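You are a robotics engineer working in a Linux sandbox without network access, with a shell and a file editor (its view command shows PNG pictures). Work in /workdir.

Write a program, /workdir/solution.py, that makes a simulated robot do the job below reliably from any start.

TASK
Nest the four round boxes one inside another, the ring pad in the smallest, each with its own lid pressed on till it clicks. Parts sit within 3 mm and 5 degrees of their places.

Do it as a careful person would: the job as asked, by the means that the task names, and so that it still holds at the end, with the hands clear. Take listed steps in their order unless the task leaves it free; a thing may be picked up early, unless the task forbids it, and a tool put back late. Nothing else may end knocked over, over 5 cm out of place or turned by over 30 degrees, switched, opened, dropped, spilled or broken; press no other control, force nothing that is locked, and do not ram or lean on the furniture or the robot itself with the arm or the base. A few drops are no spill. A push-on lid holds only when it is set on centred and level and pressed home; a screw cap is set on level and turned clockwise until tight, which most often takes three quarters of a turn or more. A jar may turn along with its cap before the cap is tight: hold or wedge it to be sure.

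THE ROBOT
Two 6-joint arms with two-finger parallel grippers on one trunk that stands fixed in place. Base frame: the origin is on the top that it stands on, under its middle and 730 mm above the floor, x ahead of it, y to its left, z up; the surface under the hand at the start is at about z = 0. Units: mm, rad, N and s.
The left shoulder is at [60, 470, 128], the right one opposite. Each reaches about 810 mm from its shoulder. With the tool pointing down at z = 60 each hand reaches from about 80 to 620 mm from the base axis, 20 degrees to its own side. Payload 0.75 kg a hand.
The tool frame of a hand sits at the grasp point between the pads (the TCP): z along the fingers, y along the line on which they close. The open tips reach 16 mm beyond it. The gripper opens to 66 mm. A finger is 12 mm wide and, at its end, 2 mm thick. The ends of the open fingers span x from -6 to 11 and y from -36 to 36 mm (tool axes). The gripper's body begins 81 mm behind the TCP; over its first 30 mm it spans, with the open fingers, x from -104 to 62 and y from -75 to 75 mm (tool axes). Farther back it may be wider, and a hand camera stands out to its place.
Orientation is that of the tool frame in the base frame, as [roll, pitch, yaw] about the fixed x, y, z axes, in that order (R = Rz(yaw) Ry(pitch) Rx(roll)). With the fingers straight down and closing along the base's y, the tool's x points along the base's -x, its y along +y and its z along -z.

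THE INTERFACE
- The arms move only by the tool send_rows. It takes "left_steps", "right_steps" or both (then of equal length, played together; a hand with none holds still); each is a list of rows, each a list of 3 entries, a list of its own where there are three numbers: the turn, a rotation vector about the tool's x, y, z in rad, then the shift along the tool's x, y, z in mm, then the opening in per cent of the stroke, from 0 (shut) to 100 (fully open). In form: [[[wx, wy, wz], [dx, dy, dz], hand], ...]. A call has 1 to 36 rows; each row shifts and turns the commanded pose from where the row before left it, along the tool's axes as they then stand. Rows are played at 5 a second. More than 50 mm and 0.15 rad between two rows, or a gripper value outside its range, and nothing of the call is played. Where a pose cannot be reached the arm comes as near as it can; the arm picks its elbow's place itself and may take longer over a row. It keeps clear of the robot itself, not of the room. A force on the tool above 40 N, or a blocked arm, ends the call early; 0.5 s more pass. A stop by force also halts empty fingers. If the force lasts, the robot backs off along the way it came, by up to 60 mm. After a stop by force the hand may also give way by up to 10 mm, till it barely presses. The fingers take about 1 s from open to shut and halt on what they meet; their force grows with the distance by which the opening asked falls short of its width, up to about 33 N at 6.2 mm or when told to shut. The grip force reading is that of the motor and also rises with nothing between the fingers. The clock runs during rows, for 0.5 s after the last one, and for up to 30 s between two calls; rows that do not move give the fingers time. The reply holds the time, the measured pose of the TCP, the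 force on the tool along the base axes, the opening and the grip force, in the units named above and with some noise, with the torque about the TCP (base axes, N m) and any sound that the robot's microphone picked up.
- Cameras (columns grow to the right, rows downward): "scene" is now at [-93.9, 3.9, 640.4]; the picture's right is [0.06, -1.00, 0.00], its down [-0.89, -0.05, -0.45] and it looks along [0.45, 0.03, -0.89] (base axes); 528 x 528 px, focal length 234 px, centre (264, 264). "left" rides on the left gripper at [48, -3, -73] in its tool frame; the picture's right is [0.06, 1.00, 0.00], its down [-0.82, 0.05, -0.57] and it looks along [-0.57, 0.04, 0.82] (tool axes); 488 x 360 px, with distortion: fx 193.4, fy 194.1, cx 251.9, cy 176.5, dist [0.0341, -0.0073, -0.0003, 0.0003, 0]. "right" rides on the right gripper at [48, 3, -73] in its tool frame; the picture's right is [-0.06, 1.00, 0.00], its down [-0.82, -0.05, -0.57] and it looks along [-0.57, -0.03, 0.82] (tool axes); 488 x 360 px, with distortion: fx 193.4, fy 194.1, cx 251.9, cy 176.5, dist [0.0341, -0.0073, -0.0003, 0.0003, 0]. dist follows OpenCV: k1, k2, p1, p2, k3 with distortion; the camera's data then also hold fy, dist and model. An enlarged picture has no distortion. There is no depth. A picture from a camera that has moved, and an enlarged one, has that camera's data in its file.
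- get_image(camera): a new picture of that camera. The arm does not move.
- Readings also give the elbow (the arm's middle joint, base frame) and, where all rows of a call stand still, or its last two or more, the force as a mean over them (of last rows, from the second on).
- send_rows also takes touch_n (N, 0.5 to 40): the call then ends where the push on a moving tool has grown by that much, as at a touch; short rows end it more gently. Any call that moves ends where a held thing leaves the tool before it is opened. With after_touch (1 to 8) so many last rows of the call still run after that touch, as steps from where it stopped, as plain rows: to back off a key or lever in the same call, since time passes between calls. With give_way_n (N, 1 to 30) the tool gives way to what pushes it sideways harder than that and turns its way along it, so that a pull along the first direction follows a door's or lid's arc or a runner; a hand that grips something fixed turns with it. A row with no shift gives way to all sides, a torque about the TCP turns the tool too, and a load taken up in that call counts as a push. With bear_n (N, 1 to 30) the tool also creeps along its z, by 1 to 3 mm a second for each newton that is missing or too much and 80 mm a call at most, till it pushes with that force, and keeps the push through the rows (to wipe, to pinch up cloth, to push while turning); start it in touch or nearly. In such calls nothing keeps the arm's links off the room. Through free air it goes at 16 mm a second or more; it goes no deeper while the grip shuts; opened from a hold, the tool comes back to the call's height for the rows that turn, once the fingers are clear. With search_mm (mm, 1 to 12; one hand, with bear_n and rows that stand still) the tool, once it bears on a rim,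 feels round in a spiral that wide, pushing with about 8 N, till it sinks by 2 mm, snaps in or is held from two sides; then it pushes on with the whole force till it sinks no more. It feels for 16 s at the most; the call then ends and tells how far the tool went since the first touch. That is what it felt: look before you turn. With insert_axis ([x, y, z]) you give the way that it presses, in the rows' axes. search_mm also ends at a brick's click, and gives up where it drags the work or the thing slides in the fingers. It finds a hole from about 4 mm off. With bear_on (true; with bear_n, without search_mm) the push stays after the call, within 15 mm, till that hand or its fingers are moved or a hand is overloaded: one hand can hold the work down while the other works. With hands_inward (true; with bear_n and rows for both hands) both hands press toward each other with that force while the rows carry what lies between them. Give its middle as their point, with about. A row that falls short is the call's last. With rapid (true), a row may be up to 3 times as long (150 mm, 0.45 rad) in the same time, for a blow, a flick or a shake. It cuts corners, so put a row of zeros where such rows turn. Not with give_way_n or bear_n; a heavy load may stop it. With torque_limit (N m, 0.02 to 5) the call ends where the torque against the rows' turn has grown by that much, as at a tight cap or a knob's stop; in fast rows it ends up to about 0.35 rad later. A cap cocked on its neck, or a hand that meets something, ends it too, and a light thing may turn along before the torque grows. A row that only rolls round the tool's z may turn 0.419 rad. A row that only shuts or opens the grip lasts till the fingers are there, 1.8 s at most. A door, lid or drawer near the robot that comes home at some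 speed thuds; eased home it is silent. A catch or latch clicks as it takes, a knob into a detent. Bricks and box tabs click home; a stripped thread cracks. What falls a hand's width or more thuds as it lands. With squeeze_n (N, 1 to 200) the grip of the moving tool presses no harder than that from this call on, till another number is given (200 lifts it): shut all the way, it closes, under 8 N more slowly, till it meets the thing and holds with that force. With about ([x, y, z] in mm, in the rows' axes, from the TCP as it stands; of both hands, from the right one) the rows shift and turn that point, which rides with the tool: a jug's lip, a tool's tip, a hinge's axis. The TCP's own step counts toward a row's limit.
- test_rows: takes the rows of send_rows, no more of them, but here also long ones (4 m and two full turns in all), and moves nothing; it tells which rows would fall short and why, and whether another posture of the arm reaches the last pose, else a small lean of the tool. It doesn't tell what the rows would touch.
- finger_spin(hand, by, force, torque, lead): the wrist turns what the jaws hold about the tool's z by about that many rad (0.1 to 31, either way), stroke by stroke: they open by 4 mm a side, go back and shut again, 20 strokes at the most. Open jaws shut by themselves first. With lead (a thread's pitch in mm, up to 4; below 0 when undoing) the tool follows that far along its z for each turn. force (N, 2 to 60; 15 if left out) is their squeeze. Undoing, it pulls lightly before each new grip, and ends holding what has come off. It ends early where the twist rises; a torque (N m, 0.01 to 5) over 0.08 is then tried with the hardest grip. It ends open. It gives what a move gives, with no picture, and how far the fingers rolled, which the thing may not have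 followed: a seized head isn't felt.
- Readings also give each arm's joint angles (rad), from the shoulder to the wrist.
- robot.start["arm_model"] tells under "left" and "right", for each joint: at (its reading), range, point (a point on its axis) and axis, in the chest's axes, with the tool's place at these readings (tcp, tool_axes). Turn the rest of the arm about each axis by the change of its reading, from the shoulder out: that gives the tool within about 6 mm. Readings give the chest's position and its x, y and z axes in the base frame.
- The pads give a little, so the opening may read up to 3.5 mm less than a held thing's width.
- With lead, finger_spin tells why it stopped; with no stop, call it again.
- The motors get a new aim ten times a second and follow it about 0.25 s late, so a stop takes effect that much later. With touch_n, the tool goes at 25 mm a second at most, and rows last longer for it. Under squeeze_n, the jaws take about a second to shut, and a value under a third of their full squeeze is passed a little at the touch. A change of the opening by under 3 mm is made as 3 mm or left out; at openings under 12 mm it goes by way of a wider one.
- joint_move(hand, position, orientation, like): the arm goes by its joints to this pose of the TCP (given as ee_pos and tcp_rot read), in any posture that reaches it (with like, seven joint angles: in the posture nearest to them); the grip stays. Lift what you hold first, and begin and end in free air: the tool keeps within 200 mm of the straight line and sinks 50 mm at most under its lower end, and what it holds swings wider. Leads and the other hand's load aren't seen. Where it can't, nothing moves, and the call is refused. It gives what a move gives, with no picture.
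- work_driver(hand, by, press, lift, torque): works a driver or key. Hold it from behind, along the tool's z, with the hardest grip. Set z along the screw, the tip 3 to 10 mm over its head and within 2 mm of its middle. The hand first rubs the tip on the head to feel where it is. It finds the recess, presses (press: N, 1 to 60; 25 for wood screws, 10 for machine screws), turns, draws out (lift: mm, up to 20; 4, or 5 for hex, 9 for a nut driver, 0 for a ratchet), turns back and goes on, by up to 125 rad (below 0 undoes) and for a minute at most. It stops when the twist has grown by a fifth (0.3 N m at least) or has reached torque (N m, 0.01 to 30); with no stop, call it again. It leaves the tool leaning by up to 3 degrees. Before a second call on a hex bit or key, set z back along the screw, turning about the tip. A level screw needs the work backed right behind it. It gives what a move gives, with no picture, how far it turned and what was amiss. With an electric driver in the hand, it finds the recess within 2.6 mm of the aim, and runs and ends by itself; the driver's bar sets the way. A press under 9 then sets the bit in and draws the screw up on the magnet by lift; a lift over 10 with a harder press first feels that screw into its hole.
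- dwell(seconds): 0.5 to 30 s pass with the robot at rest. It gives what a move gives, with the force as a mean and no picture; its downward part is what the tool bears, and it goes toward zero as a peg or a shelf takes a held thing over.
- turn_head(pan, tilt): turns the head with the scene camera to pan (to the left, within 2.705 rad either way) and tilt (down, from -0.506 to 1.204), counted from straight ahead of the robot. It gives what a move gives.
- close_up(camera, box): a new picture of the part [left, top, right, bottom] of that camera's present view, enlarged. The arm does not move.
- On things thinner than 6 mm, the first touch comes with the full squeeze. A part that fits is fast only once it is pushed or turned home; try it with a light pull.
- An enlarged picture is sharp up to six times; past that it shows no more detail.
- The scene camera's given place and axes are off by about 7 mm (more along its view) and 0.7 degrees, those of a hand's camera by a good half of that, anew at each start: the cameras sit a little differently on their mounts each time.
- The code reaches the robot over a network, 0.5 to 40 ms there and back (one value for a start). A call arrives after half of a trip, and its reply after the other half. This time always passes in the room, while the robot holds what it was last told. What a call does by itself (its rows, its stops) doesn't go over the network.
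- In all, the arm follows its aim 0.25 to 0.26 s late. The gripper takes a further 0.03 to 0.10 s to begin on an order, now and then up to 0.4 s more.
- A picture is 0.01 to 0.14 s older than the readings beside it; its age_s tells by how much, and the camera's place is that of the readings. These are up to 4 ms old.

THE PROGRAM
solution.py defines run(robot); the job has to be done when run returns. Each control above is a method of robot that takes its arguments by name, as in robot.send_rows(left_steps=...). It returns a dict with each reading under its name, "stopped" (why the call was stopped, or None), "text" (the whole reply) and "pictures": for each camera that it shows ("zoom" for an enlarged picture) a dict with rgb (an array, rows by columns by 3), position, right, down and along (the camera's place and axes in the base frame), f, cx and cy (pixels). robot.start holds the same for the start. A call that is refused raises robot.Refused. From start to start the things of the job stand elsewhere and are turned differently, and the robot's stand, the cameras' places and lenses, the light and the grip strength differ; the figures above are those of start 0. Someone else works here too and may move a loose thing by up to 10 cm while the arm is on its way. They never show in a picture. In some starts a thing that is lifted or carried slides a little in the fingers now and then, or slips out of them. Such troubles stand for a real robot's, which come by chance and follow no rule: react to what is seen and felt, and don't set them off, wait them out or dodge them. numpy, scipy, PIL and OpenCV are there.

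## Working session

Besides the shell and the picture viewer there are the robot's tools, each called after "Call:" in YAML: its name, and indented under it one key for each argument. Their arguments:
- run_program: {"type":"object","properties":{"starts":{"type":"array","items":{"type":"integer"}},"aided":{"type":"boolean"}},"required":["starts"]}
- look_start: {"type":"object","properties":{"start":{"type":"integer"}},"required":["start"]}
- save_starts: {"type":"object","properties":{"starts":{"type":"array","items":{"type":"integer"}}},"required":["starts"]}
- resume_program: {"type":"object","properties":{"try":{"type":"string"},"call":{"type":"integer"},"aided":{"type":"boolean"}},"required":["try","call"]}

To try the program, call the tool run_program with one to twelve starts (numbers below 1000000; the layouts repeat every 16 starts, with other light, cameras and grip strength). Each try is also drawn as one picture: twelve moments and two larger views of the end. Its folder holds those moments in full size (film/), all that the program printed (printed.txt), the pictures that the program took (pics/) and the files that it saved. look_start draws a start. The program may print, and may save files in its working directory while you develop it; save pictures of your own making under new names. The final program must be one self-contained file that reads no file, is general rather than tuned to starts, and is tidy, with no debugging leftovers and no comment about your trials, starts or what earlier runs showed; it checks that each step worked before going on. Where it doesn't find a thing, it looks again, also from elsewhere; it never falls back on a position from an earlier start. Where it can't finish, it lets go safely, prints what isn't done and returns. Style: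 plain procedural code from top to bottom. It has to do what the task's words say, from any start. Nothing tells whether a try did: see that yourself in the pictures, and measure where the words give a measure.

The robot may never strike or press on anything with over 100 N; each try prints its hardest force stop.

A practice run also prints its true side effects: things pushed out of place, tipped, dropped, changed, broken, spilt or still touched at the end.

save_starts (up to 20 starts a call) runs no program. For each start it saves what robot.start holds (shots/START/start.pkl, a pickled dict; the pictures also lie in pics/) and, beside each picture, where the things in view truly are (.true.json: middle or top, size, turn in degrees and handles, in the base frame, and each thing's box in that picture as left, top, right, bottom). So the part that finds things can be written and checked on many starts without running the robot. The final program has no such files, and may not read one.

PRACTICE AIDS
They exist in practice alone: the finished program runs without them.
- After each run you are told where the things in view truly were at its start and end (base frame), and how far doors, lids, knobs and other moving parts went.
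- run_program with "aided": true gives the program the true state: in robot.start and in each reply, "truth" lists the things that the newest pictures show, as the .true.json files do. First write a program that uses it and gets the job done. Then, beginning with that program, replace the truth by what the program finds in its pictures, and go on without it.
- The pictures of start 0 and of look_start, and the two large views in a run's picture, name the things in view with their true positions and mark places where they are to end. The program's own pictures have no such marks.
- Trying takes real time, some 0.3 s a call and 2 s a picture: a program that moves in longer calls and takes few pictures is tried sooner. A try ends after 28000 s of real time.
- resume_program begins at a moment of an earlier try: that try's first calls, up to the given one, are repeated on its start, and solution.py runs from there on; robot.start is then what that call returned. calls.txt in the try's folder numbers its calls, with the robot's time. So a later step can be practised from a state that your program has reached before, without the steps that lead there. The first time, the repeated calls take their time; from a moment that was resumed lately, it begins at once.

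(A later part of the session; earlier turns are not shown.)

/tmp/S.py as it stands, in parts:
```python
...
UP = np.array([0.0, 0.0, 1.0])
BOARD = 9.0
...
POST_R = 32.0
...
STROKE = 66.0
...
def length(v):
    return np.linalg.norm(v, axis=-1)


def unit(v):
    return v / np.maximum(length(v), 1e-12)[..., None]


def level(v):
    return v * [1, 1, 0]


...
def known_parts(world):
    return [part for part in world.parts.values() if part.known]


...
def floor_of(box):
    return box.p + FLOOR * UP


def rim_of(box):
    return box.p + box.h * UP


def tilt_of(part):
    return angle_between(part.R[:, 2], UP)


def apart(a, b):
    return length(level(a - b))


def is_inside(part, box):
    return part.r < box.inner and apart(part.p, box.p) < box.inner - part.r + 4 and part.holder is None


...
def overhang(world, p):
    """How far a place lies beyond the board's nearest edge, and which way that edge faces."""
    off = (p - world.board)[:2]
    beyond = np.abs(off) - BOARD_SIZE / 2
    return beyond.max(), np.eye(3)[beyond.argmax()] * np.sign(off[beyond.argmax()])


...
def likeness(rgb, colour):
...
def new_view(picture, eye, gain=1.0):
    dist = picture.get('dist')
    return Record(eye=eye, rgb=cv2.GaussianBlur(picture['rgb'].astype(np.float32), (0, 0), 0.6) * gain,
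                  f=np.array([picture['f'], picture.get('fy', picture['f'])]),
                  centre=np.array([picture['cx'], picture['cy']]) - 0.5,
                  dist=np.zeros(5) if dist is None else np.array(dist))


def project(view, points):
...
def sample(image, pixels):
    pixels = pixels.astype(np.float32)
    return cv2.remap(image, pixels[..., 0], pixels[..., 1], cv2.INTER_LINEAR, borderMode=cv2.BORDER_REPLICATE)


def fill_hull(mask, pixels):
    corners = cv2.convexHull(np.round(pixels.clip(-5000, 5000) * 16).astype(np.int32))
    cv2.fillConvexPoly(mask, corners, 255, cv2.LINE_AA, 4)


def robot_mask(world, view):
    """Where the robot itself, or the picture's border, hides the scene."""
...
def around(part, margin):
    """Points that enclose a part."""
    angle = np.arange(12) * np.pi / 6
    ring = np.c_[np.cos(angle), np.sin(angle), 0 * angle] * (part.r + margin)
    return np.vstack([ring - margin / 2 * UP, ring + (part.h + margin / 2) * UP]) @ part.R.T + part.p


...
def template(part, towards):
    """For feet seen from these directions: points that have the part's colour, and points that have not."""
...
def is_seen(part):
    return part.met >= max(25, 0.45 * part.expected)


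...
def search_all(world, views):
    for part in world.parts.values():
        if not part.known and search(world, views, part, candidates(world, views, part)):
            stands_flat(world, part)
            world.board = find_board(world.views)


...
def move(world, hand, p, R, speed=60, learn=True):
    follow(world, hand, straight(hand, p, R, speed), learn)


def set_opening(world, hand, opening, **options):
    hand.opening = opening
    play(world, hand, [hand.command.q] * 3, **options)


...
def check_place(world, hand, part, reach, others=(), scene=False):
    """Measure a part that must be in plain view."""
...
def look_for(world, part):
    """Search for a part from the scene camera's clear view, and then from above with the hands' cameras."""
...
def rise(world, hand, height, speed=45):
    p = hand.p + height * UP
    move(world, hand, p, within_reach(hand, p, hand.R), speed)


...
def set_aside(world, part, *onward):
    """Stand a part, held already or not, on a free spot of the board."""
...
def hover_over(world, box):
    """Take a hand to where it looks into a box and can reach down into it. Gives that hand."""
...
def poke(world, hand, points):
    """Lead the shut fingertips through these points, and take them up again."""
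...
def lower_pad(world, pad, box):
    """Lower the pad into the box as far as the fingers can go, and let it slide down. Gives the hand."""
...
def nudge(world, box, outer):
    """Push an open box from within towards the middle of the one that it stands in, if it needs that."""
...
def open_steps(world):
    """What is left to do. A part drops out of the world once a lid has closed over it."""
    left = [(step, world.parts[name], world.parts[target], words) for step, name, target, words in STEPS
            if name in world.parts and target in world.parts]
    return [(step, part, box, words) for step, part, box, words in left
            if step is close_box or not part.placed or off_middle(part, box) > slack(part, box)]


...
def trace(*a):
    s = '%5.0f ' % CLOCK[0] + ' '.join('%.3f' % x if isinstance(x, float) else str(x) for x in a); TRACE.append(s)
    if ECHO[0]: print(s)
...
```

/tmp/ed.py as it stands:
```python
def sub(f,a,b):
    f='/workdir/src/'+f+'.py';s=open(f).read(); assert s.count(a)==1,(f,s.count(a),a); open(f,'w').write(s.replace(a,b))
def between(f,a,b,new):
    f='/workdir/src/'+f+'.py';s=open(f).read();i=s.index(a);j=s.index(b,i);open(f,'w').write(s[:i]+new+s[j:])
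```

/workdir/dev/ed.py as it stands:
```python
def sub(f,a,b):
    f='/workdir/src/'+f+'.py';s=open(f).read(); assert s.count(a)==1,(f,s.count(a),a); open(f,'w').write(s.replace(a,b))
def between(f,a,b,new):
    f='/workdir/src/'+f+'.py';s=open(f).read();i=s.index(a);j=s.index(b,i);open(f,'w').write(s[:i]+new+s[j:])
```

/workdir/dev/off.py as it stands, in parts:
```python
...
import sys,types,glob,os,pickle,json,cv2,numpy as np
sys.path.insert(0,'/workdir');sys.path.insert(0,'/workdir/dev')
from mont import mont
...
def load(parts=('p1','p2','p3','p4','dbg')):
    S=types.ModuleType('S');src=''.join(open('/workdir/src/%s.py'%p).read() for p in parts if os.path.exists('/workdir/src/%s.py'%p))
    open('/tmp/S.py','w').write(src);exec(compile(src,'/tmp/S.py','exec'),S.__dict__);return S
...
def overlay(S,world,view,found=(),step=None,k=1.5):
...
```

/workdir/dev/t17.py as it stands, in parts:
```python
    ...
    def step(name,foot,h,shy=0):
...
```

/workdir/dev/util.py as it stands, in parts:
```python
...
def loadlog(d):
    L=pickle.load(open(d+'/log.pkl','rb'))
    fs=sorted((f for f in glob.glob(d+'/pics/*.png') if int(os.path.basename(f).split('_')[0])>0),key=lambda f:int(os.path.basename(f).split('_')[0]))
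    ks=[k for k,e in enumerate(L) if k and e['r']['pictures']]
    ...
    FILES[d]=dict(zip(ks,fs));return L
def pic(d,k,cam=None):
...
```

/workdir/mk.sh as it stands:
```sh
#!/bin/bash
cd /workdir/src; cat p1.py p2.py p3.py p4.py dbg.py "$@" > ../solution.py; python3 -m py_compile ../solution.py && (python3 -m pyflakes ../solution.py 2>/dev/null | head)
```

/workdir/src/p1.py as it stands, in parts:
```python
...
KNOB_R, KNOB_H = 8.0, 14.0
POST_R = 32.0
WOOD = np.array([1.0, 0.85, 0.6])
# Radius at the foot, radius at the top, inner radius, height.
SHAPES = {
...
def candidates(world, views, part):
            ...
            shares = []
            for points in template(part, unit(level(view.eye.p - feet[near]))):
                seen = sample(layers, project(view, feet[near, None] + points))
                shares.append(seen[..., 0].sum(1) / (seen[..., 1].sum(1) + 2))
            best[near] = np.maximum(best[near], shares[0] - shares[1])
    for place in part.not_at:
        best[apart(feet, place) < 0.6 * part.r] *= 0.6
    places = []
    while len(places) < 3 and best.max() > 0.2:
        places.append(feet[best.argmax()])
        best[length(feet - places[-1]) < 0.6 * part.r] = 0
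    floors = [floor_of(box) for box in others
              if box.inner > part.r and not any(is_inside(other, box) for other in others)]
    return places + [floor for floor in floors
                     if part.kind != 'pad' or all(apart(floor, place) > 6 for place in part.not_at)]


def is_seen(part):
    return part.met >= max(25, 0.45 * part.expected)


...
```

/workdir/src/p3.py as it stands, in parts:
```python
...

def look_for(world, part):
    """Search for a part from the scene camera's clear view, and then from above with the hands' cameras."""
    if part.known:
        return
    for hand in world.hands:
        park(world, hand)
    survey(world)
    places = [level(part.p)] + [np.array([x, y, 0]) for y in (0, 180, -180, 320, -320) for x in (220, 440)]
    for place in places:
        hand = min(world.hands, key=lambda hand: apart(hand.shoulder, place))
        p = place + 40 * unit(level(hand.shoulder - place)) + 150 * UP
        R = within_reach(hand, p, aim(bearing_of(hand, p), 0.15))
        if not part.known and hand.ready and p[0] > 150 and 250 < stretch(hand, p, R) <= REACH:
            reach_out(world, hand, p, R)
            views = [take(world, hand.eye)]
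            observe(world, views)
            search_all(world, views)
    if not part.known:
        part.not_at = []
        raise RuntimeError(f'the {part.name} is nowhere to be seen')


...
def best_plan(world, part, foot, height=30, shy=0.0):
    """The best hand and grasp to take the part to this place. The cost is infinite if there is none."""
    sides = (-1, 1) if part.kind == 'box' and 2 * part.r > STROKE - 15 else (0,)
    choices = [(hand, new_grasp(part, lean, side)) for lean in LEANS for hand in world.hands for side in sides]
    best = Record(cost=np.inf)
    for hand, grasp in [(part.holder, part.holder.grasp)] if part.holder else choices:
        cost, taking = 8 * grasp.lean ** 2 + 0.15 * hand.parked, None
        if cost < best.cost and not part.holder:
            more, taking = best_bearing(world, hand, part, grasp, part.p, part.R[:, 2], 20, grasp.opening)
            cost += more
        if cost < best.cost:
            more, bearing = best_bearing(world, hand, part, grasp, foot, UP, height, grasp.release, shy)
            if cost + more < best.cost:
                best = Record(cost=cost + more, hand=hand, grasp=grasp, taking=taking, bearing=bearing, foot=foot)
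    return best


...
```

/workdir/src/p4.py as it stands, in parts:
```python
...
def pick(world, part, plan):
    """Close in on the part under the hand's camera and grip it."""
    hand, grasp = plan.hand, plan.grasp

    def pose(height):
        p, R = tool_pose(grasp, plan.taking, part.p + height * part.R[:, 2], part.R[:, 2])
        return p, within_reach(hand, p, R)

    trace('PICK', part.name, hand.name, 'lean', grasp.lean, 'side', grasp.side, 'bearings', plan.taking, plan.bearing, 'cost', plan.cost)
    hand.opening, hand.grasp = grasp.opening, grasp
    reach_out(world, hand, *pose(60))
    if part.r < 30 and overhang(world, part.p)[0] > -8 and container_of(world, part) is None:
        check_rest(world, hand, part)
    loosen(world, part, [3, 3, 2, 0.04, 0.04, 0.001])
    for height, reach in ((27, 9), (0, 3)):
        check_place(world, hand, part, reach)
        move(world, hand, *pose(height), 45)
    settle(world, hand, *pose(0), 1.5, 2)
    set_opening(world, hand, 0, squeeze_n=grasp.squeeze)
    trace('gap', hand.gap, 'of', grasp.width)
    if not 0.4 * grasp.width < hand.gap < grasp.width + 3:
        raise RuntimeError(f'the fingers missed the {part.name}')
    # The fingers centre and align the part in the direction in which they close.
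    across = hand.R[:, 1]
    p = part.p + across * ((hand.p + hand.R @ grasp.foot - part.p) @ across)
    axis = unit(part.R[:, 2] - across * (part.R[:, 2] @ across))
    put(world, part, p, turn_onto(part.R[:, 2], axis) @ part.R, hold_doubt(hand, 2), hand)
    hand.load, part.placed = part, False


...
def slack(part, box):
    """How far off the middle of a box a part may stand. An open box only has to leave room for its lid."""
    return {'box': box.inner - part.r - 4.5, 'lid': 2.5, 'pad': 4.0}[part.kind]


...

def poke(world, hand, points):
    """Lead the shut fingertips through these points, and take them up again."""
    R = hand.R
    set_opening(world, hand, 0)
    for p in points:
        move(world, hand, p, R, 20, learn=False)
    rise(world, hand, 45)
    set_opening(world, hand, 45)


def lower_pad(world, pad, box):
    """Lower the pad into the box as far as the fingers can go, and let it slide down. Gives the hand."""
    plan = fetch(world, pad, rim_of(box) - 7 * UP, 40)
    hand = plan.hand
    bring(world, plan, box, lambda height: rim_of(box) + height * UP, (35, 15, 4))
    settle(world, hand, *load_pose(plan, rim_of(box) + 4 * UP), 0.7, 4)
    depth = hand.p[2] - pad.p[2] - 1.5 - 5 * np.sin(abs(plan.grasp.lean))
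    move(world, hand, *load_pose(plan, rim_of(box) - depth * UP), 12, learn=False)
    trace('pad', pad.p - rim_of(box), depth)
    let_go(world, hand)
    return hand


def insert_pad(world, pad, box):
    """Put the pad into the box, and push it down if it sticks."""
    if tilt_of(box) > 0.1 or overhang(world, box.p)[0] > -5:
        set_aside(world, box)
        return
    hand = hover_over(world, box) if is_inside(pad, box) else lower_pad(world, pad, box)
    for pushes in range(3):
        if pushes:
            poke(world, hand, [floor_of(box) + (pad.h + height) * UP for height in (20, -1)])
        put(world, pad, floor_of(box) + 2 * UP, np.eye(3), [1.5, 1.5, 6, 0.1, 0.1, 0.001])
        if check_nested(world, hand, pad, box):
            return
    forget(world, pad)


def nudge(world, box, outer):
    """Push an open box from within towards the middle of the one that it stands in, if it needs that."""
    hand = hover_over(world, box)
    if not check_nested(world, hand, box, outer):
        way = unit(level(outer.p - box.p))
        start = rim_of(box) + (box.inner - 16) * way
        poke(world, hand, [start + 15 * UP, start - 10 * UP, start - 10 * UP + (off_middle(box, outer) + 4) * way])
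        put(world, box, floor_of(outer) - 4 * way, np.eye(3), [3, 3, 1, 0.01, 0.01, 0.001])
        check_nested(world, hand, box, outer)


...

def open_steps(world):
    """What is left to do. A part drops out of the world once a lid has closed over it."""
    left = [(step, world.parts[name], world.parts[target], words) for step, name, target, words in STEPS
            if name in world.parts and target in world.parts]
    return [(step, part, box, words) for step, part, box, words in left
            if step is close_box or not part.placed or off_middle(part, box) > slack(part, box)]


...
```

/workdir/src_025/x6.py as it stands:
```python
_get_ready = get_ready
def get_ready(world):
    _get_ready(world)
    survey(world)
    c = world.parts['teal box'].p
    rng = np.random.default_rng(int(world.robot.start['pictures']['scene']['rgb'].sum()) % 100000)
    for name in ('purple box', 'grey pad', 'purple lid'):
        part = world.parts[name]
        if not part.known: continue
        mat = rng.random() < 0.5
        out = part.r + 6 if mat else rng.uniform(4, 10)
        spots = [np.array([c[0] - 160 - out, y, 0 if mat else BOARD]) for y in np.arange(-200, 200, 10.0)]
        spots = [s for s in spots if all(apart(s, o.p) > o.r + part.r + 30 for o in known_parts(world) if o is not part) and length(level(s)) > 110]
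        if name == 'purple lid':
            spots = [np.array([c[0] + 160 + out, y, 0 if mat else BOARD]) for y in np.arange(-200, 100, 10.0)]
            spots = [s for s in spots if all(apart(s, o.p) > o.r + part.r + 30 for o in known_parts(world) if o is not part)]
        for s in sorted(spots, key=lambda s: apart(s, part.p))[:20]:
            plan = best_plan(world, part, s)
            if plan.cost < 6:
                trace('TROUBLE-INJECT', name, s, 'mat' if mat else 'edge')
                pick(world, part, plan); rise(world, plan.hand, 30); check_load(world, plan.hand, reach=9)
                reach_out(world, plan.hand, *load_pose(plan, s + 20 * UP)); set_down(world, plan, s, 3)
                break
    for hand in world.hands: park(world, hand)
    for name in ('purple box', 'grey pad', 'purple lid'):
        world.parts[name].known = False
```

View /tmp/m.png

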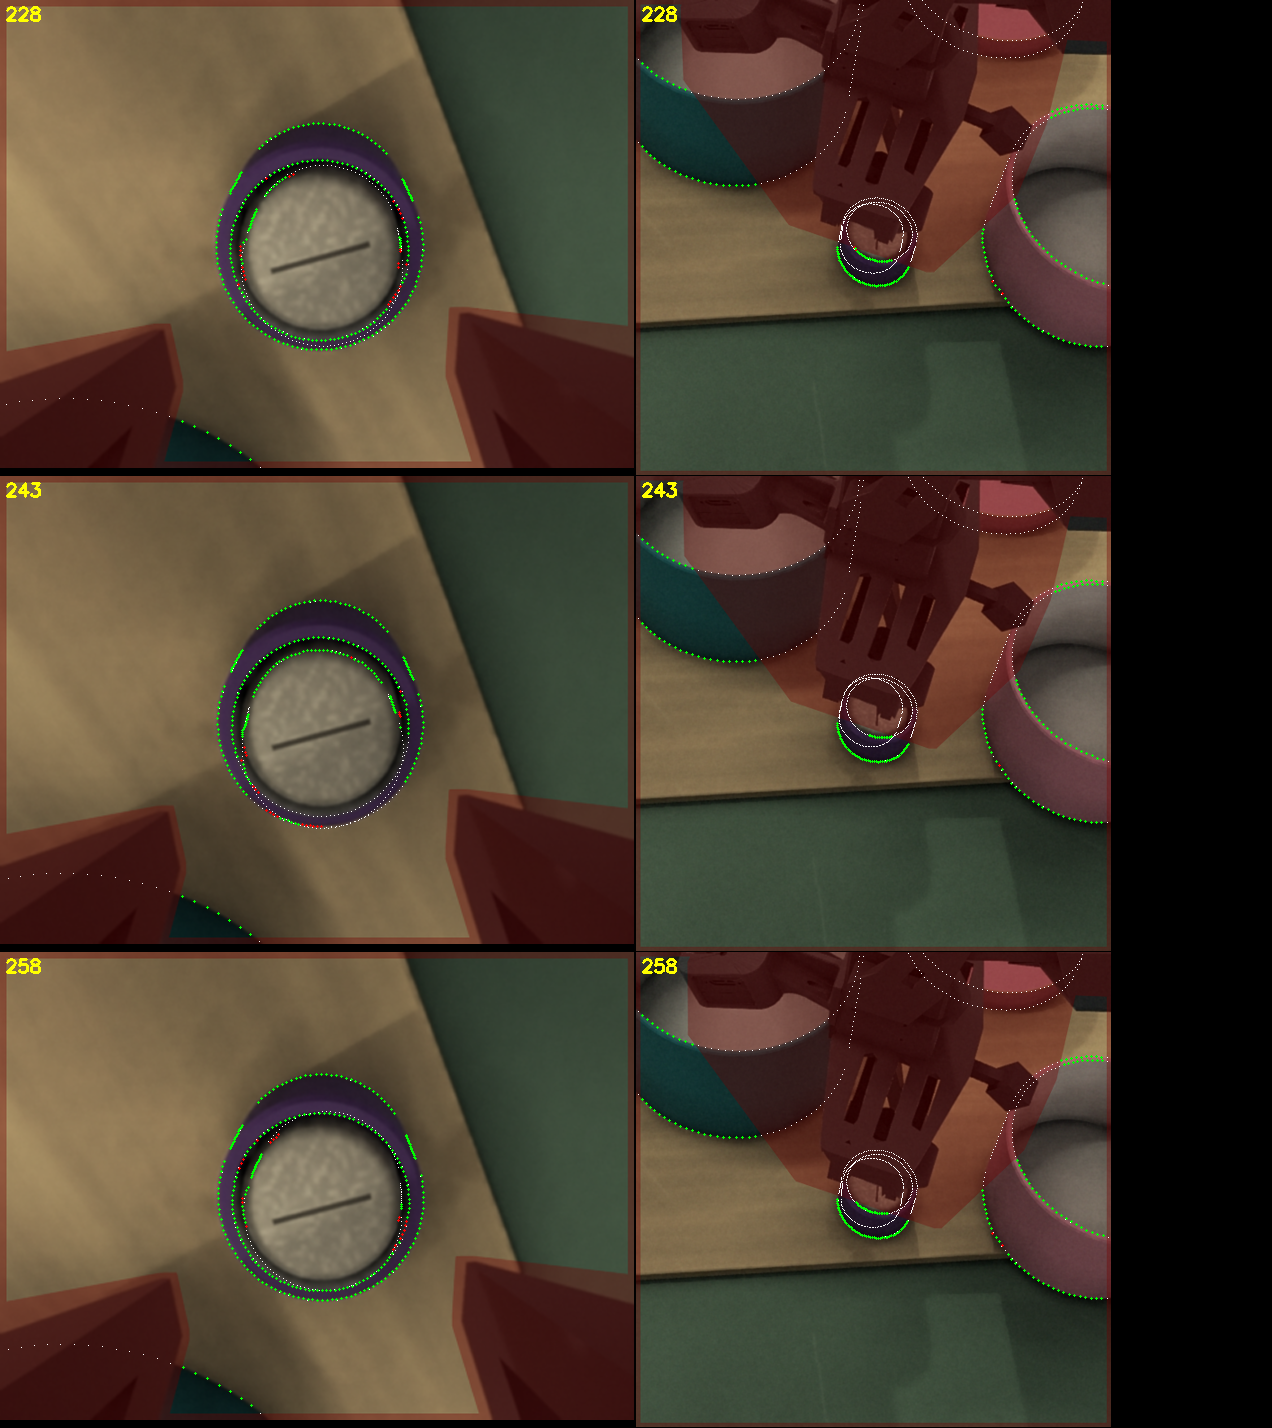

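```bash
cd /workdir && for r in 026_start121 026_start122 023_start31019; do grep -E " press | lid \[" runs/$r/trace.txt | head -24 | cut -c1-100; echo; done | head -50; for r in runs/0{19,20,22,23,26}_*; do echo -n "$(grep -c 'RESULT grey pad' $r/trace.txt)"; done; echo; grep -h "TROUBLE the grey" runs/0{19,20,22,23,26}_*/trace.txt | wc -l; cat src/x4.py src/x5.py
```

```text
    7     way teal lid [261.8  318.74   7.74] [ 0. -1.] 151/171 beyond -13.264 score 166.100
    7     way teal lid [262.04 319.27   7.58] [ 1. -6.] 153/171 beyond -12.729 score 153.000
    7     way pink lid [ 439.23 -276.86    9.53] [0. 0.] 166/178 beyond -51.136 score 182.600
    7     way pink lid [ 439.28 -276.92    9.49] [0. 1.] 166/178 beyond -51.080 score 166.000
    7     way yellow lid [482.52 326.     7.65] [ 0. -0.] 75/177 beyond -5.995 score 82.500
    7     way yellow lid [480.77 324.95   8.15] [ 96. 101.] 159/181 beyond -7.054 score 159.000
    7     way yellow lid [481.89 325.75   6.81] [ 93. 102.] 161/181 beyond -6.246 score 133.159
    7     way yellow lid [489.06 329.5   -0.46] [ 0. -0.] 86/175 beyond -2.498 score 66.220
    7     way purple lid [485.59  -7.18   8.69] [-0. -0.] 75/87 beyond -10.413 score 82.500
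    7     way purple lid [485.31  -7.14   8.8 ] [-27. -23.] 73/86 beyond -10.688 score 73.000
    7     way purple lid [489.99  -8.5    7.07] [251. -37.] 53/74 beyond -6.012 score 44.486
    7     way purple lid [494.29  -7.45  -0.19] [-0. -0.] 75/89 beyond -1.707 score 57.750
  181 lid [-0.78  0.66 -7.35]
  183 lid [-0.65  1.09 -9.16]
  184 press 3.000 [ 219.97 -118.45   47.93] [-0.8  6.5  6.3] False
  185 press 5.500 [ 219.97 -118.55   47.72] [0.6 4.4 6.4] False
  186 press 8.000 [ 220.37 -118.83   47.57] [2.2 1.6 8.5] False
  187 press 10.500 [ 220.37 -119.03   47.27] [ 0.7  3.4 11.6] False
  188 press 13.000 [ 220.09 -119.22   46.27] [ 1.   2.5 12.5] True
  194 CLOSED purple lid [-0.01  0.25 -0.04] 0.000
  346 RESULT purple lid [-0.18 -0.8   0.11] 0.000
  386 lid [-0.05 -0.43 -7.31]
  388 lid [  0.39  -0.28 -13.29]
  389 press 3.000 [352.97  -1.23  71.45] [-4.6  7.2 -4.6] False

    6     way teal lid [225.76 237.9    7.52] [-0. -1.] 155/168 beyond -96.097 score 170.500
    6     way teal lid [226.06 238.45   7.2 ] [-0. -7.] 155/170 beyond -95.549 score 155.000
    6     way pink lid [ 367.17 -279.83    7.82] [ 1. -0.] 159/176 beyond -46.167 score 174.900
    6     way pink lid [ 366.67 -279.63    8.05] [5. 0.] 159/176 beyond -46.367 score 159.000
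    6     way yellow lid [396.46 329.04   9.18] [ 0. -0.] 166/180 beyond -4.958 score 182.600
    6     way yellow lid [396.46 329.13   9.14] [ 2. -3.] 165/180 beyond -4.871 score 165.000
    6     way yellow lid [396.97 329.34   8.33] [-1. -0.] 165/180 beyond -4.658 score 150.228
    6     way yellow lid [399.   330.71   4.77] [-2. -2.] 168/180 beyond -3.290 score 129.360
    6     way purple lid [406.79 -59.49   8.9 ] [-0.  0.] 57/71 beyond -41.207 score 62.700
    6     way purple lid [406.64 -59.62   8.99] [-15.  33.] 56/70 beyond -41.363 score 56.000
  129 lid [ 0.2   0.76 -7.11]
  131 lid [ 0.41  0.72 -9.72]
  132 press 3.000 [188.64 -16.96  42.84] [1.4 5.9 4.4] False
  133 press 5.500 [188.69 -17.05  42.76] [1.8 6.6 5. ] False
  134 press 8.000 [188.57 -17.29  42.55] [0.8 2.3 5.9] False
  135 press 10.500 [188.47 -17.39  42.45] [ 2.6  9.3 10.4] False
  136 press 13.000 [188.49 -17.41  42.26] [-0.2  0.7  9.7] False
  138 press 15.500 [188.15 -17.72  41.44] [ 1.4  8.3 12.8] True
  143 CLOSED purple lid [ 0.1  -0.33 -0.  ] 0.000
  307 RESULT purple lid [-0.82 -0.1   0.04] 0.000
  343 lid [-0.05 -0.02 -6.64]
  346 lid [  0.5   -0.5  -13.13]
  347 press 3.000 [290.63   6.44  72.26] [ 5.  -7.2  3.7] False
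  348 press 5.500 [290.62   6.22  72.14] [ 4.7 -7.1  6.9] False

11111121111111111111111111111111111111111211110111111131
2


_check_load = check_load; _N = [0]; _RNG = [None]
def check_load(world, hand, others=(), reach=4):
    if _RNG[0] is None:
        _RNG[0] = np.random.default_rng(int(abs(world.robot.start['pictures']['scene']['position'][0]) * 1000) + int(world.robot.start['pictures']['scene']['rgb'].sum()) % 1000)
    _check_load(world, hand, others, reach)
    if _N[0] < 5 and world.repeats < 2 and _RNG[0].random() < 0.11:
        _N[0] += 1
        if not others:
            trace('TROUBLE-INJECT drop', hand.load.name, hand.load.p)
            set_opening(world, hand, hand.grasp.release); lose_load(world, hand)
            raise RuntimeError('injected drop')
        trace('TROUBLE-INJECT error', hand.load.name, hand.load.p)
        raise RuntimeError('injected error')


def run(robot):
    robot = logged(robot); world = new_world(robot)
    try:
        get_ready(world)
        for hand in world.hands: park(world, hand)
        survey(world)
        pad, box = world.parts['grey pad'], world.parts['purple box']
        look_for(world, box)
        def only_floor(views, tag):
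            keep = world.state.copy(), world.cov.copy(), pad.base
            for tilt in (0.004, 0.12):
                world.state, world.cov = keep[0].copy(), keep[1].copy(); pad.known = True
                put(world, pad, floor_of(box), np.eye(3), [40, 40, 2.5, tilt, tilt, 0.001])
                fit(world, views, [pad], (20, 15, 10, 7, 4, 2, 1, 0))
                trace('EMPTY', tag, pad.met, pad.expected, is_seen(pad), pad.p - floor_of(box), tilt_of(pad))
            world.state, world.cov, pad.base = keep; refresh(world)
        only_floor(world.views, 'scene')
        hand = hover_over(world, box)
        look(world, hand, [box], 8)
        for up in (0, 14, 30):
            if up: rise(world, hand, up)
            only_floor([take(world, hand.eye)], 'wide')
            put(world, pad, floor_of(box) + 2 * UP, np.eye(3), [1.5, 1.5, 6, 0.1, 0.1, 0.001])
            look(world, hand, [pad, box], 8, True)
            trace('EMPTY', 'check', pad.met, pad.expected, is_seen(pad), pad.p - floor_of(box), tilt_of(pad))
    finally:
        save_logs(robot)
```

```bash
cd /workdir && grep -h " board " runs/026*/trace.txt | awk '{gsub(/[][]/,""); print $3,$4}' | python3 -c "
import sys,numpy as np
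a=np.array([l.split() for l in sys.stdin],float);print(len(a),a.min(0),a.max(0),(np.abs(a).max(1)>6).sum())" && cat > /tmp/e.py <<'E'
import sys;sys.path.insert(0,'/workdir/dev')
from ed import *
sub('p1','while len(places) < 3 and','while len(places) < 6 and')
between('p1','''    floors = [floor_of(box) for box in others
''','def is_seen(','''    return places + [floor_of(box) for box in others if part.kind != 'pad' and box.inner > part.r
                     and not any(is_inside(other, box) for other in others)]


''')
sub('p4',"""    return {'box': box.inner - part.r - 4.5, 'lid': 2.5, 'pad': 4.0}[part.kind]""","""    return box.inner - part.r - 4.5 if part.kind == 'box' else 2.5""")
between('p4','def poke(','def lower_pad(','''def poke(world, hand, points):
    """Lead the shut fingertips through these points, and take them up again. Gives the place that they got to."""
    R = hand.R
    set_opening(world, hand, 0)
    for p in points:
        move(world, hand, p, R, 20, learn=False)
    reached = hand.p
    rise(world, hand, 45)
    set_opening(world, hand, 45)
    return reached


''')
between('p4','def insert_pad(','def nudge(','''def press_pad(world, hand, pad, box):
    """Push the fingertips into the box, and tell whether the pad stops them at the height at which it sits home."""
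    pad.known = False
    check_place(world, hand, box, 8, scene=True)
    way = hand.R[:, 2] / -hand.R[2, 2]
    reached = poke(world, hand, [rim_of(box) + depth * way for depth in (-18, 13)])
    trace('RESULT pad felt at', reached - floor_of(box))
    return abs(reached[2] - floor_of(box)[2] - pad.h) < 4.5


def insert_pad(world, pad, box):
    """Put the pad into the box and press it home. A pad that is not in sight may have fallen in already."""
    if pad.known or not press_pad(world, hover_over(world, box), pad, box):
        look_for(world, pad)
        if not press_pad(world, lower_pad(world, pad, box), pad, box):
            raise RuntimeError(f'the {pad.name} does not sit in the {box.name}')
    del world.parts[pad.name]


''')
sub('p4','''def open_steps(world):
    """What is left to do. A part drops out of the world once a lid has closed over it."""''','''def open_steps(world):
    """What is left to do. A part drops out of the world once it is pressed home or a lid has closed over it."""''')
sub('p4','''            look_for(world, part)
            step(world, part, box)
''','''            if step is not insert_pad:
                look_for(world, part)
            if is_unsteady(world, box):
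                set_aside(world, box)
            else:
                step(world, part, box)
''')
sub('p4','''def get_ready(''','''def is_unsteady(world, box):
    """The smallest box is filled and closed where it stands, so it has to stand level and well on the board."""
    return box.r < SMALL and (tilt_of(box) > 0.1 or overhang(world, box.p)[0] > -5)


def get_ready(''')
sub('p4','if part.r < 30 and overhang','if part.r < SMALL and overhang')
sub('p1','''POST_R = 32.0
''','''POST_R = 32.0
SMALL = 26.0
''')
sub('p3',"part.kind == 'box' and 2 * part.r > STROKE - 15 else","part.kind == 'box' and part.r > SMALL else")
E
python3 /tmp/e.py && ./mk.sh x6.py && cat > dev/again.py <<'E'
"""again.py RUN checkpoint name.. : search anew, with the current source, in the survey before a checkpoint"""
from off import *
S=load();d=glob.glob('/workdir/runs/'+sys.argv[1]+'*')[0];L=loadlog(d)
w,st=pickle.load(open(d+'/cp_'+sys.argv[2]+'.pkl','rb'))
k=int([l for l in open(d+'/trace.txt') if 'CHECKPOINT '+sys.argv[2] in l][0].split()[-1])
w.views=[]
for i in (k-1,k):
    v=S.new_view(pic(d,i),w.eye,w.gains['scene']);v.hidden=S.robot_mask(w,v);w.views.append(v)
for n in sys.argv[3:]: w.parts[n].known=False
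S.search_all(w,w.views)
print('\n'.join(l for l in S.TRACE if 'way' in l and int(l.split('/')[0].split()[-1])>30))
for n in sys.argv[3:]: p=w.parts[n];print(n,p.known,p.p,S.tilt_of(p),p.met,p.expected)
E
cd dev && python3 again.py 026_start113 insert_pad_grey_0 'purple box' 'purple lid' 'grey pad'; python3 again.py 025_start121 close_box_purple_2 'purple lid' 2>&1 | tail -5
```

```text
127 [ -2.79 -46.  ] [352.  56.] 10
    0     way purple box [454.76  -6.34   8.98] [0. 0.] 107/202 beyond -1.235 score 117.700
    0     way purple box [463.46  -2.8    9.26] [ -42. -467.] 64/199 beyond 7.458 score 46.533
    0     way purple box [441.86  -6.18   7.21] [356. -26.] 82/125 beyond -14.143 score 60.270
    0     way purple box [462.34  -6.     0.03] [0. 0.] 104/201 beyond 6.340 score 80.080
    0     way purple box [454.72  -6.37   9.02] [0. 0.] 107/202 beyond -1.278 score 117.700
    0     way purple box [453.92  -6.7    9.09] [26. 34.] 105/201 beyond -2.076 score 105.000
    0     way purple box [462.3   -6.04   0.06] [0. 0.] 104/201 beyond 6.299 score 80.080
    0     way purple box [454.8   -6.31   8.95] [0. 0.] 107/202 beyond -1.196 score 117.700
    0     way purple box [463.95  -2.93   9.1 ] [ -43. -472.] 64/198 beyond 7.953 score 44.950
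    0     way purple box [456.16  -7.5    7.05] [371.  15.] 87/154 beyond 0.165 score 91.350
    0     way purple box [462.38  -5.98  -0.01] [0. 0.] 104/201 beyond 6.382 score 80.080
    0     way purple box [144.05  30.33   9.  ] [ -31. -136.] 51/177 beyond -8.055 score 51.000
    0     way purple box [454.67  -6.33   9.06] [0. 0.] 107/202 beyond -1.334 score 117.700
    0     way purple box [441.68  -6.12   7.3 ] [358. -26.] 82/128 beyond -14.322 score 60.270
    0     way purple box [424.74   0.87  -0.09] [ 0. -0.] 43/75 beyond -31.255 score 33.110
    0     way grey pad [127.08  -4.38   9.54] [0. 0.] 113/240 beyond 8.919 score 87.010
    0     way grey pad [125.62  -5.18   9.6 ] [-271. -208.] 156/230 beyond 10.379 score 109.200
    0     way grey pad [127.71  -4.76   6.79] [-357.  -42.] 114/158 beyond 8.292 score 119.700
    0     way grey pad [130.14  -4.1    0.53] [0. 0.] 108/241 beyond 5.864 score 83.160
purple box True [454.76  -6.39   9.  ] 1.3525475887915868e-05 107 202
purple lid False [465.19  -8.88   9.58] 0.0 0 57
grey pad True [127.71  -4.76   6.79] 0.36721812149132466 114 158
                       ~~~~~~~~^^^^^^^^^^^^^^
  File "/tmp/S.py", line 295, in overhang
    off = (p - world.board)[:2]
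               ^^^^^^^^^^^
AttributeError: 'types.SimpleNamespace' object has no attribute 'board'
```

```bash
cd /workdir/dev && cat >> again.py <<'E'
ims=[]
for v in w.views:
    like=S.likeness(v.rgb,w.parts[sys.argv[3]].colour)
    ims.append(np.vstack([overlay(S,w,v,k=1.2),cv2.resize((np.dstack([like]*3)*255).astype(np.uint8),None,fx=1.2,fy=1.2)]))
cv2.imwrite('/tmp/m.png',np.hstack(ims))
E
python3 again.py 026_start113 insert_pad_grey_0 'purple box' 'purple lid' 'grey pad' >/dev/null
```

```text
(no output)
```

View /tmp/m.png

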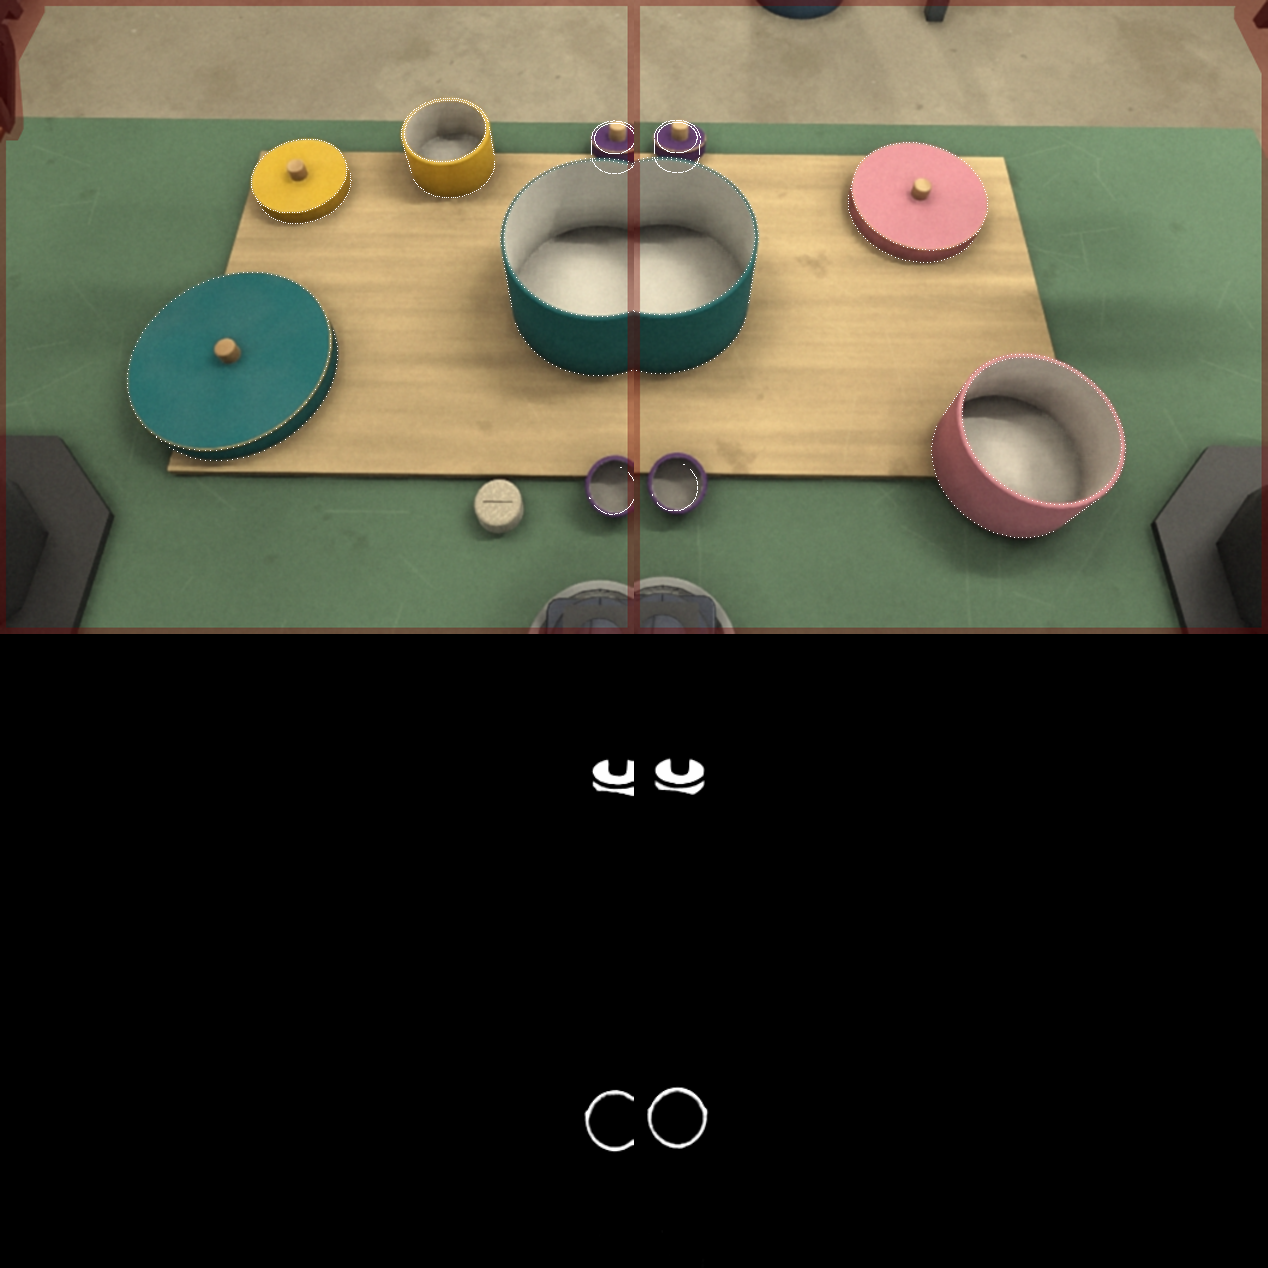

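```bash
cd /workdir && cat > /tmp/e.py <<'E'
import sys;sys.path.insert(0,'/workdir/dev')
from ed import *
between('p1','def candidates(','def is_seen(','''def colour_layers(world, view, part):
    """For each pixel: how much it looks like the part, and how much it tells. What others cover tells nothing."""
    like, clear = likeness(view.rgb, part.colour), 1 - view.hidden
    for other in known_parts(world):
        if other is not part and np.all((around(other, 1) - view.eye.p) @ view.eye.R[:, 2] > 10):
            covered = np.zeros(like.shape, np.uint8)
            fill_hull(covered, project(view, around(other, 1)))
            told_apart = other.colour != part.colour and part.kind != 'pad'
            clear = np.minimum(clear, np.where(covered > 0, like * told_apart, 1))
    return np.dstack([like * clear, clear]).astype(np.float32)


def rate_places(view, layers, part, feet):
    """How much the view looks as if the part stood at each of these places."""
    patches = cv2.dilate((layers[..., 0] > 0.5).astype(np.uint8), np.ones((25, 25)))
    pixels = project(view, feet + part.h / 2 * UP)
    near = (sample(patches, pixels[:, None])[:, 0] > 0) | (part.kind == 'box')
    rating = np.zeros(len(feet))
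    if near.any():
        for points, sign in zip(template(part, unit(level(view.eye.p - feet[near]))), (1, -1)):
            seen = sample(layers, project(view, feet[near, None] + points))
            rating[near] += sign * seen[..., 0].sum(1) / (seen[..., 1].sum(1) + 2)
    if part.kind == 'box':
        # A box that leans towards the camera shows nothing but its rim.
        for left, top, width, height, _ in cv2.connectedComponentsWithStats(patches)[2][1:]:
            off = length(pixels - [left + width / 2, top + height / 2])
            if min(width, height) > 45 and off.min() < 10:
                rating[off.argmin()] = max(rating[off.argmin()], 0.55)
    return rating


def candidates(world, views, part):
    """The likeliest places of a part: on the table, or in a box that has room for it."""
    feet = np.mgrid[40:660:5.0, -520:520:5.0, BOARD:BOARD + 1].reshape(3, -1).T
    others = [other for other in known_parts(world) if other is not part]
    for other in others:
        inside = apart(feet, other.p) < other.inner - part.r
        feet[inside, 2] = floor_of(other)[2]
        feet = feet[inside | (apart(feet, other.p) > other.r + part.r - 12)]
    for stand, radius in [(0 * UP, POST_R + 20)] + [(hand.shoulder, 80) for hand in world.hands]:
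        feet = feet[apart(feet, stand) > radius + part.r]
    rating = np.max([rate_places(view, colour_layers(world, view, part), part, feet) for view in views], axis=0)
    for place in part.not_at:
        rating[apart(feet, place) < 0.6 * part.r] *= 0.6
    places = []
    while len(places) < 6 and rating.max() > 0.2:
        places.append(feet[rating.argmax()])
        trace('    cand', part.name, places[-1], rating.max())
        rating[apart(feet, places[-1]) < 0.6 * part.r] = 0
    return places + [floor_of(box) for box in others if part.kind != 'pad' and box.inner > part.r
                     and not any(is_inside(other, box) for other in others)]


''')
E
python3 /tmp/e.py && ./mk.sh x6.py && cd dev && sed -i "s/^for n in sys.argv\[3:\]: w.parts\[n\].known=False/w.board=S.find_board(w.views)\n&/; s/if 'way' in l and int(l.split('\/')\[0\].split()\[-1\])>30/if 'cand' in l or 'way' in l and int(l.split('\/')[0].split()[-1])>60/" again.py && python3 again.py 026_start113 insert_pad_grey_0 'purple box' 'purple lid' 'grey pad'; python3 again.py 025_start121 close_box_purple_2 'purple lid' 2>&1 | tail -12
```

```text
    0     cand purple box [125. -10.   9.] 0.550
    0     cand purple box [460. -10.   9.] 0.550
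    0     cand purple box [445. -35.   9.] 0.500
    0     cand purple box [475. -15.   9.] 0.491
    0     cand purple box [465. -25.   9.] 0.447
    0     cand purple box [485.  -5.   9.] 0.369
    0     way purple box [118.16  -6.84  11.66] [-1. -0.] 176/415 beyond 17.837 score 135.520
    0     way purple box [128.23  -5.02   8.42] [-287. -103.] 337/352 beyond 7.765 score 239.858
    0     way purple box [129.42  -7.51   7.57] [-323.    1.] 369/370 beyond 6.577 score 387.450
    0     way purple box [124.41  -7.63   0.36] [-0.  0.] 232/416 beyond 11.588 score 178.640
    0     cand purple lid [460. -10.   9.] 0.578
    0     cand purple lid [465.  25.   9.] 0.455
    0     cand purple lid [440. -10.   9.] 0.438
    0     cand purple lid [475. -10.   9.] 0.408
    0     cand purple lid [465. -40.   9.] 0.405
    0     cand purple lid [445. -30.   9.] 0.318
    0     way purple lid [470.9   -9.26   8.89] [0. 0.] 68/249 beyond 14.896 score 52.360
    0     way purple lid [463.25  -9.11   7.78] [247.   8.] 151/212 beyond 7.247 score 111.383
    0     way purple lid [464.38  -9.03   6.28] [251.   6.] 151/212 beyond 8.383 score 158.550
    0     way purple lid [478.4   -9.09  -0.14] [0. 0.] 70/249 beyond 22.399 score 74.877
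    0     cand grey pad [110.  80.   9.] 0.561
    0     cand grey pad [115.  70.   9.] 0.304
    0     cand grey pad [ 615. -135.    9.] 0.287
    0     cand grey pad [ 610. -145.    9.] 0.286
    0     cand grey pad [  85. -375.    9.] 0.285
    0     cand grey pad [115.  90.   9.] 0.284
    0     way grey pad [110.67  78.81   7.26] [-0. -0.] 137/138 beyond 25.331 score 105.490
    0     way grey pad [114.79  80.26   9.08] [-183.  -60.] 112/125 beyond 21.206 score 78.400
    0     way grey pad [112.79  79.65   0.36] [ 0. -0.] 137/138 beyond 23.206 score 150.700
purple box True [129.42  -7.51   7.57] 0.328500450302316 369 370
purple lid True [464.38  -9.03   6.28] 0.25385240355830346 151 212
grey pad True [112.91  79.69   0.  ] 2.6114566803549165e-05 137 138
    0     cand purple lid [360. -25.  12.] 0.903
    0     cand purple lid [375. -30.  12.] 0.732
    0     cand purple lid [355.   5.  12.] 0.729
    0     cand purple lid [355. -10.  12.] 0.656
    0     cand purple lid [370. -10.  12.] 0.633
    0     cand purple lid [350. -45.  12.] 0.609
    0     way purple lid [359.9  -25.93  12.48] [-1. -0.] 190/260 beyond -138.097 score 209.000
    0     way purple lid [362.12 -26.58  11.02] [-53.  36.] 216/262 beyond -135.883 score 216.000
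purple lid True [360.41 -26.05  12.  ] 0.0002759082766326466 216 262
```

```bash
cd /workdir && ./mk.sh && cd dev && python3 first.py '019,020,021,022,023,024,025' | grep -B1 "^   "; cd .. && ./mk.sh x6.py
```

```text
020_start112 board [-1.  1.] +1 -0 +10 -1
   purple lid tilt 20 true 0 err [9. 0.] beyond 2 z 6.4 134/199
--
023_start31015 board [-2.  1.] +1 -2 +2 +4
   grey pad tilt 4 true 0 err [-0.  0.] beyond -47 z 8.0 143/229
--
024_start31015 board [-2.  1.] +1 -2 +2 +4
   grey pad tilt 6 true 0 err [-0.  0.] beyond -47 z 8.8 135/223
```

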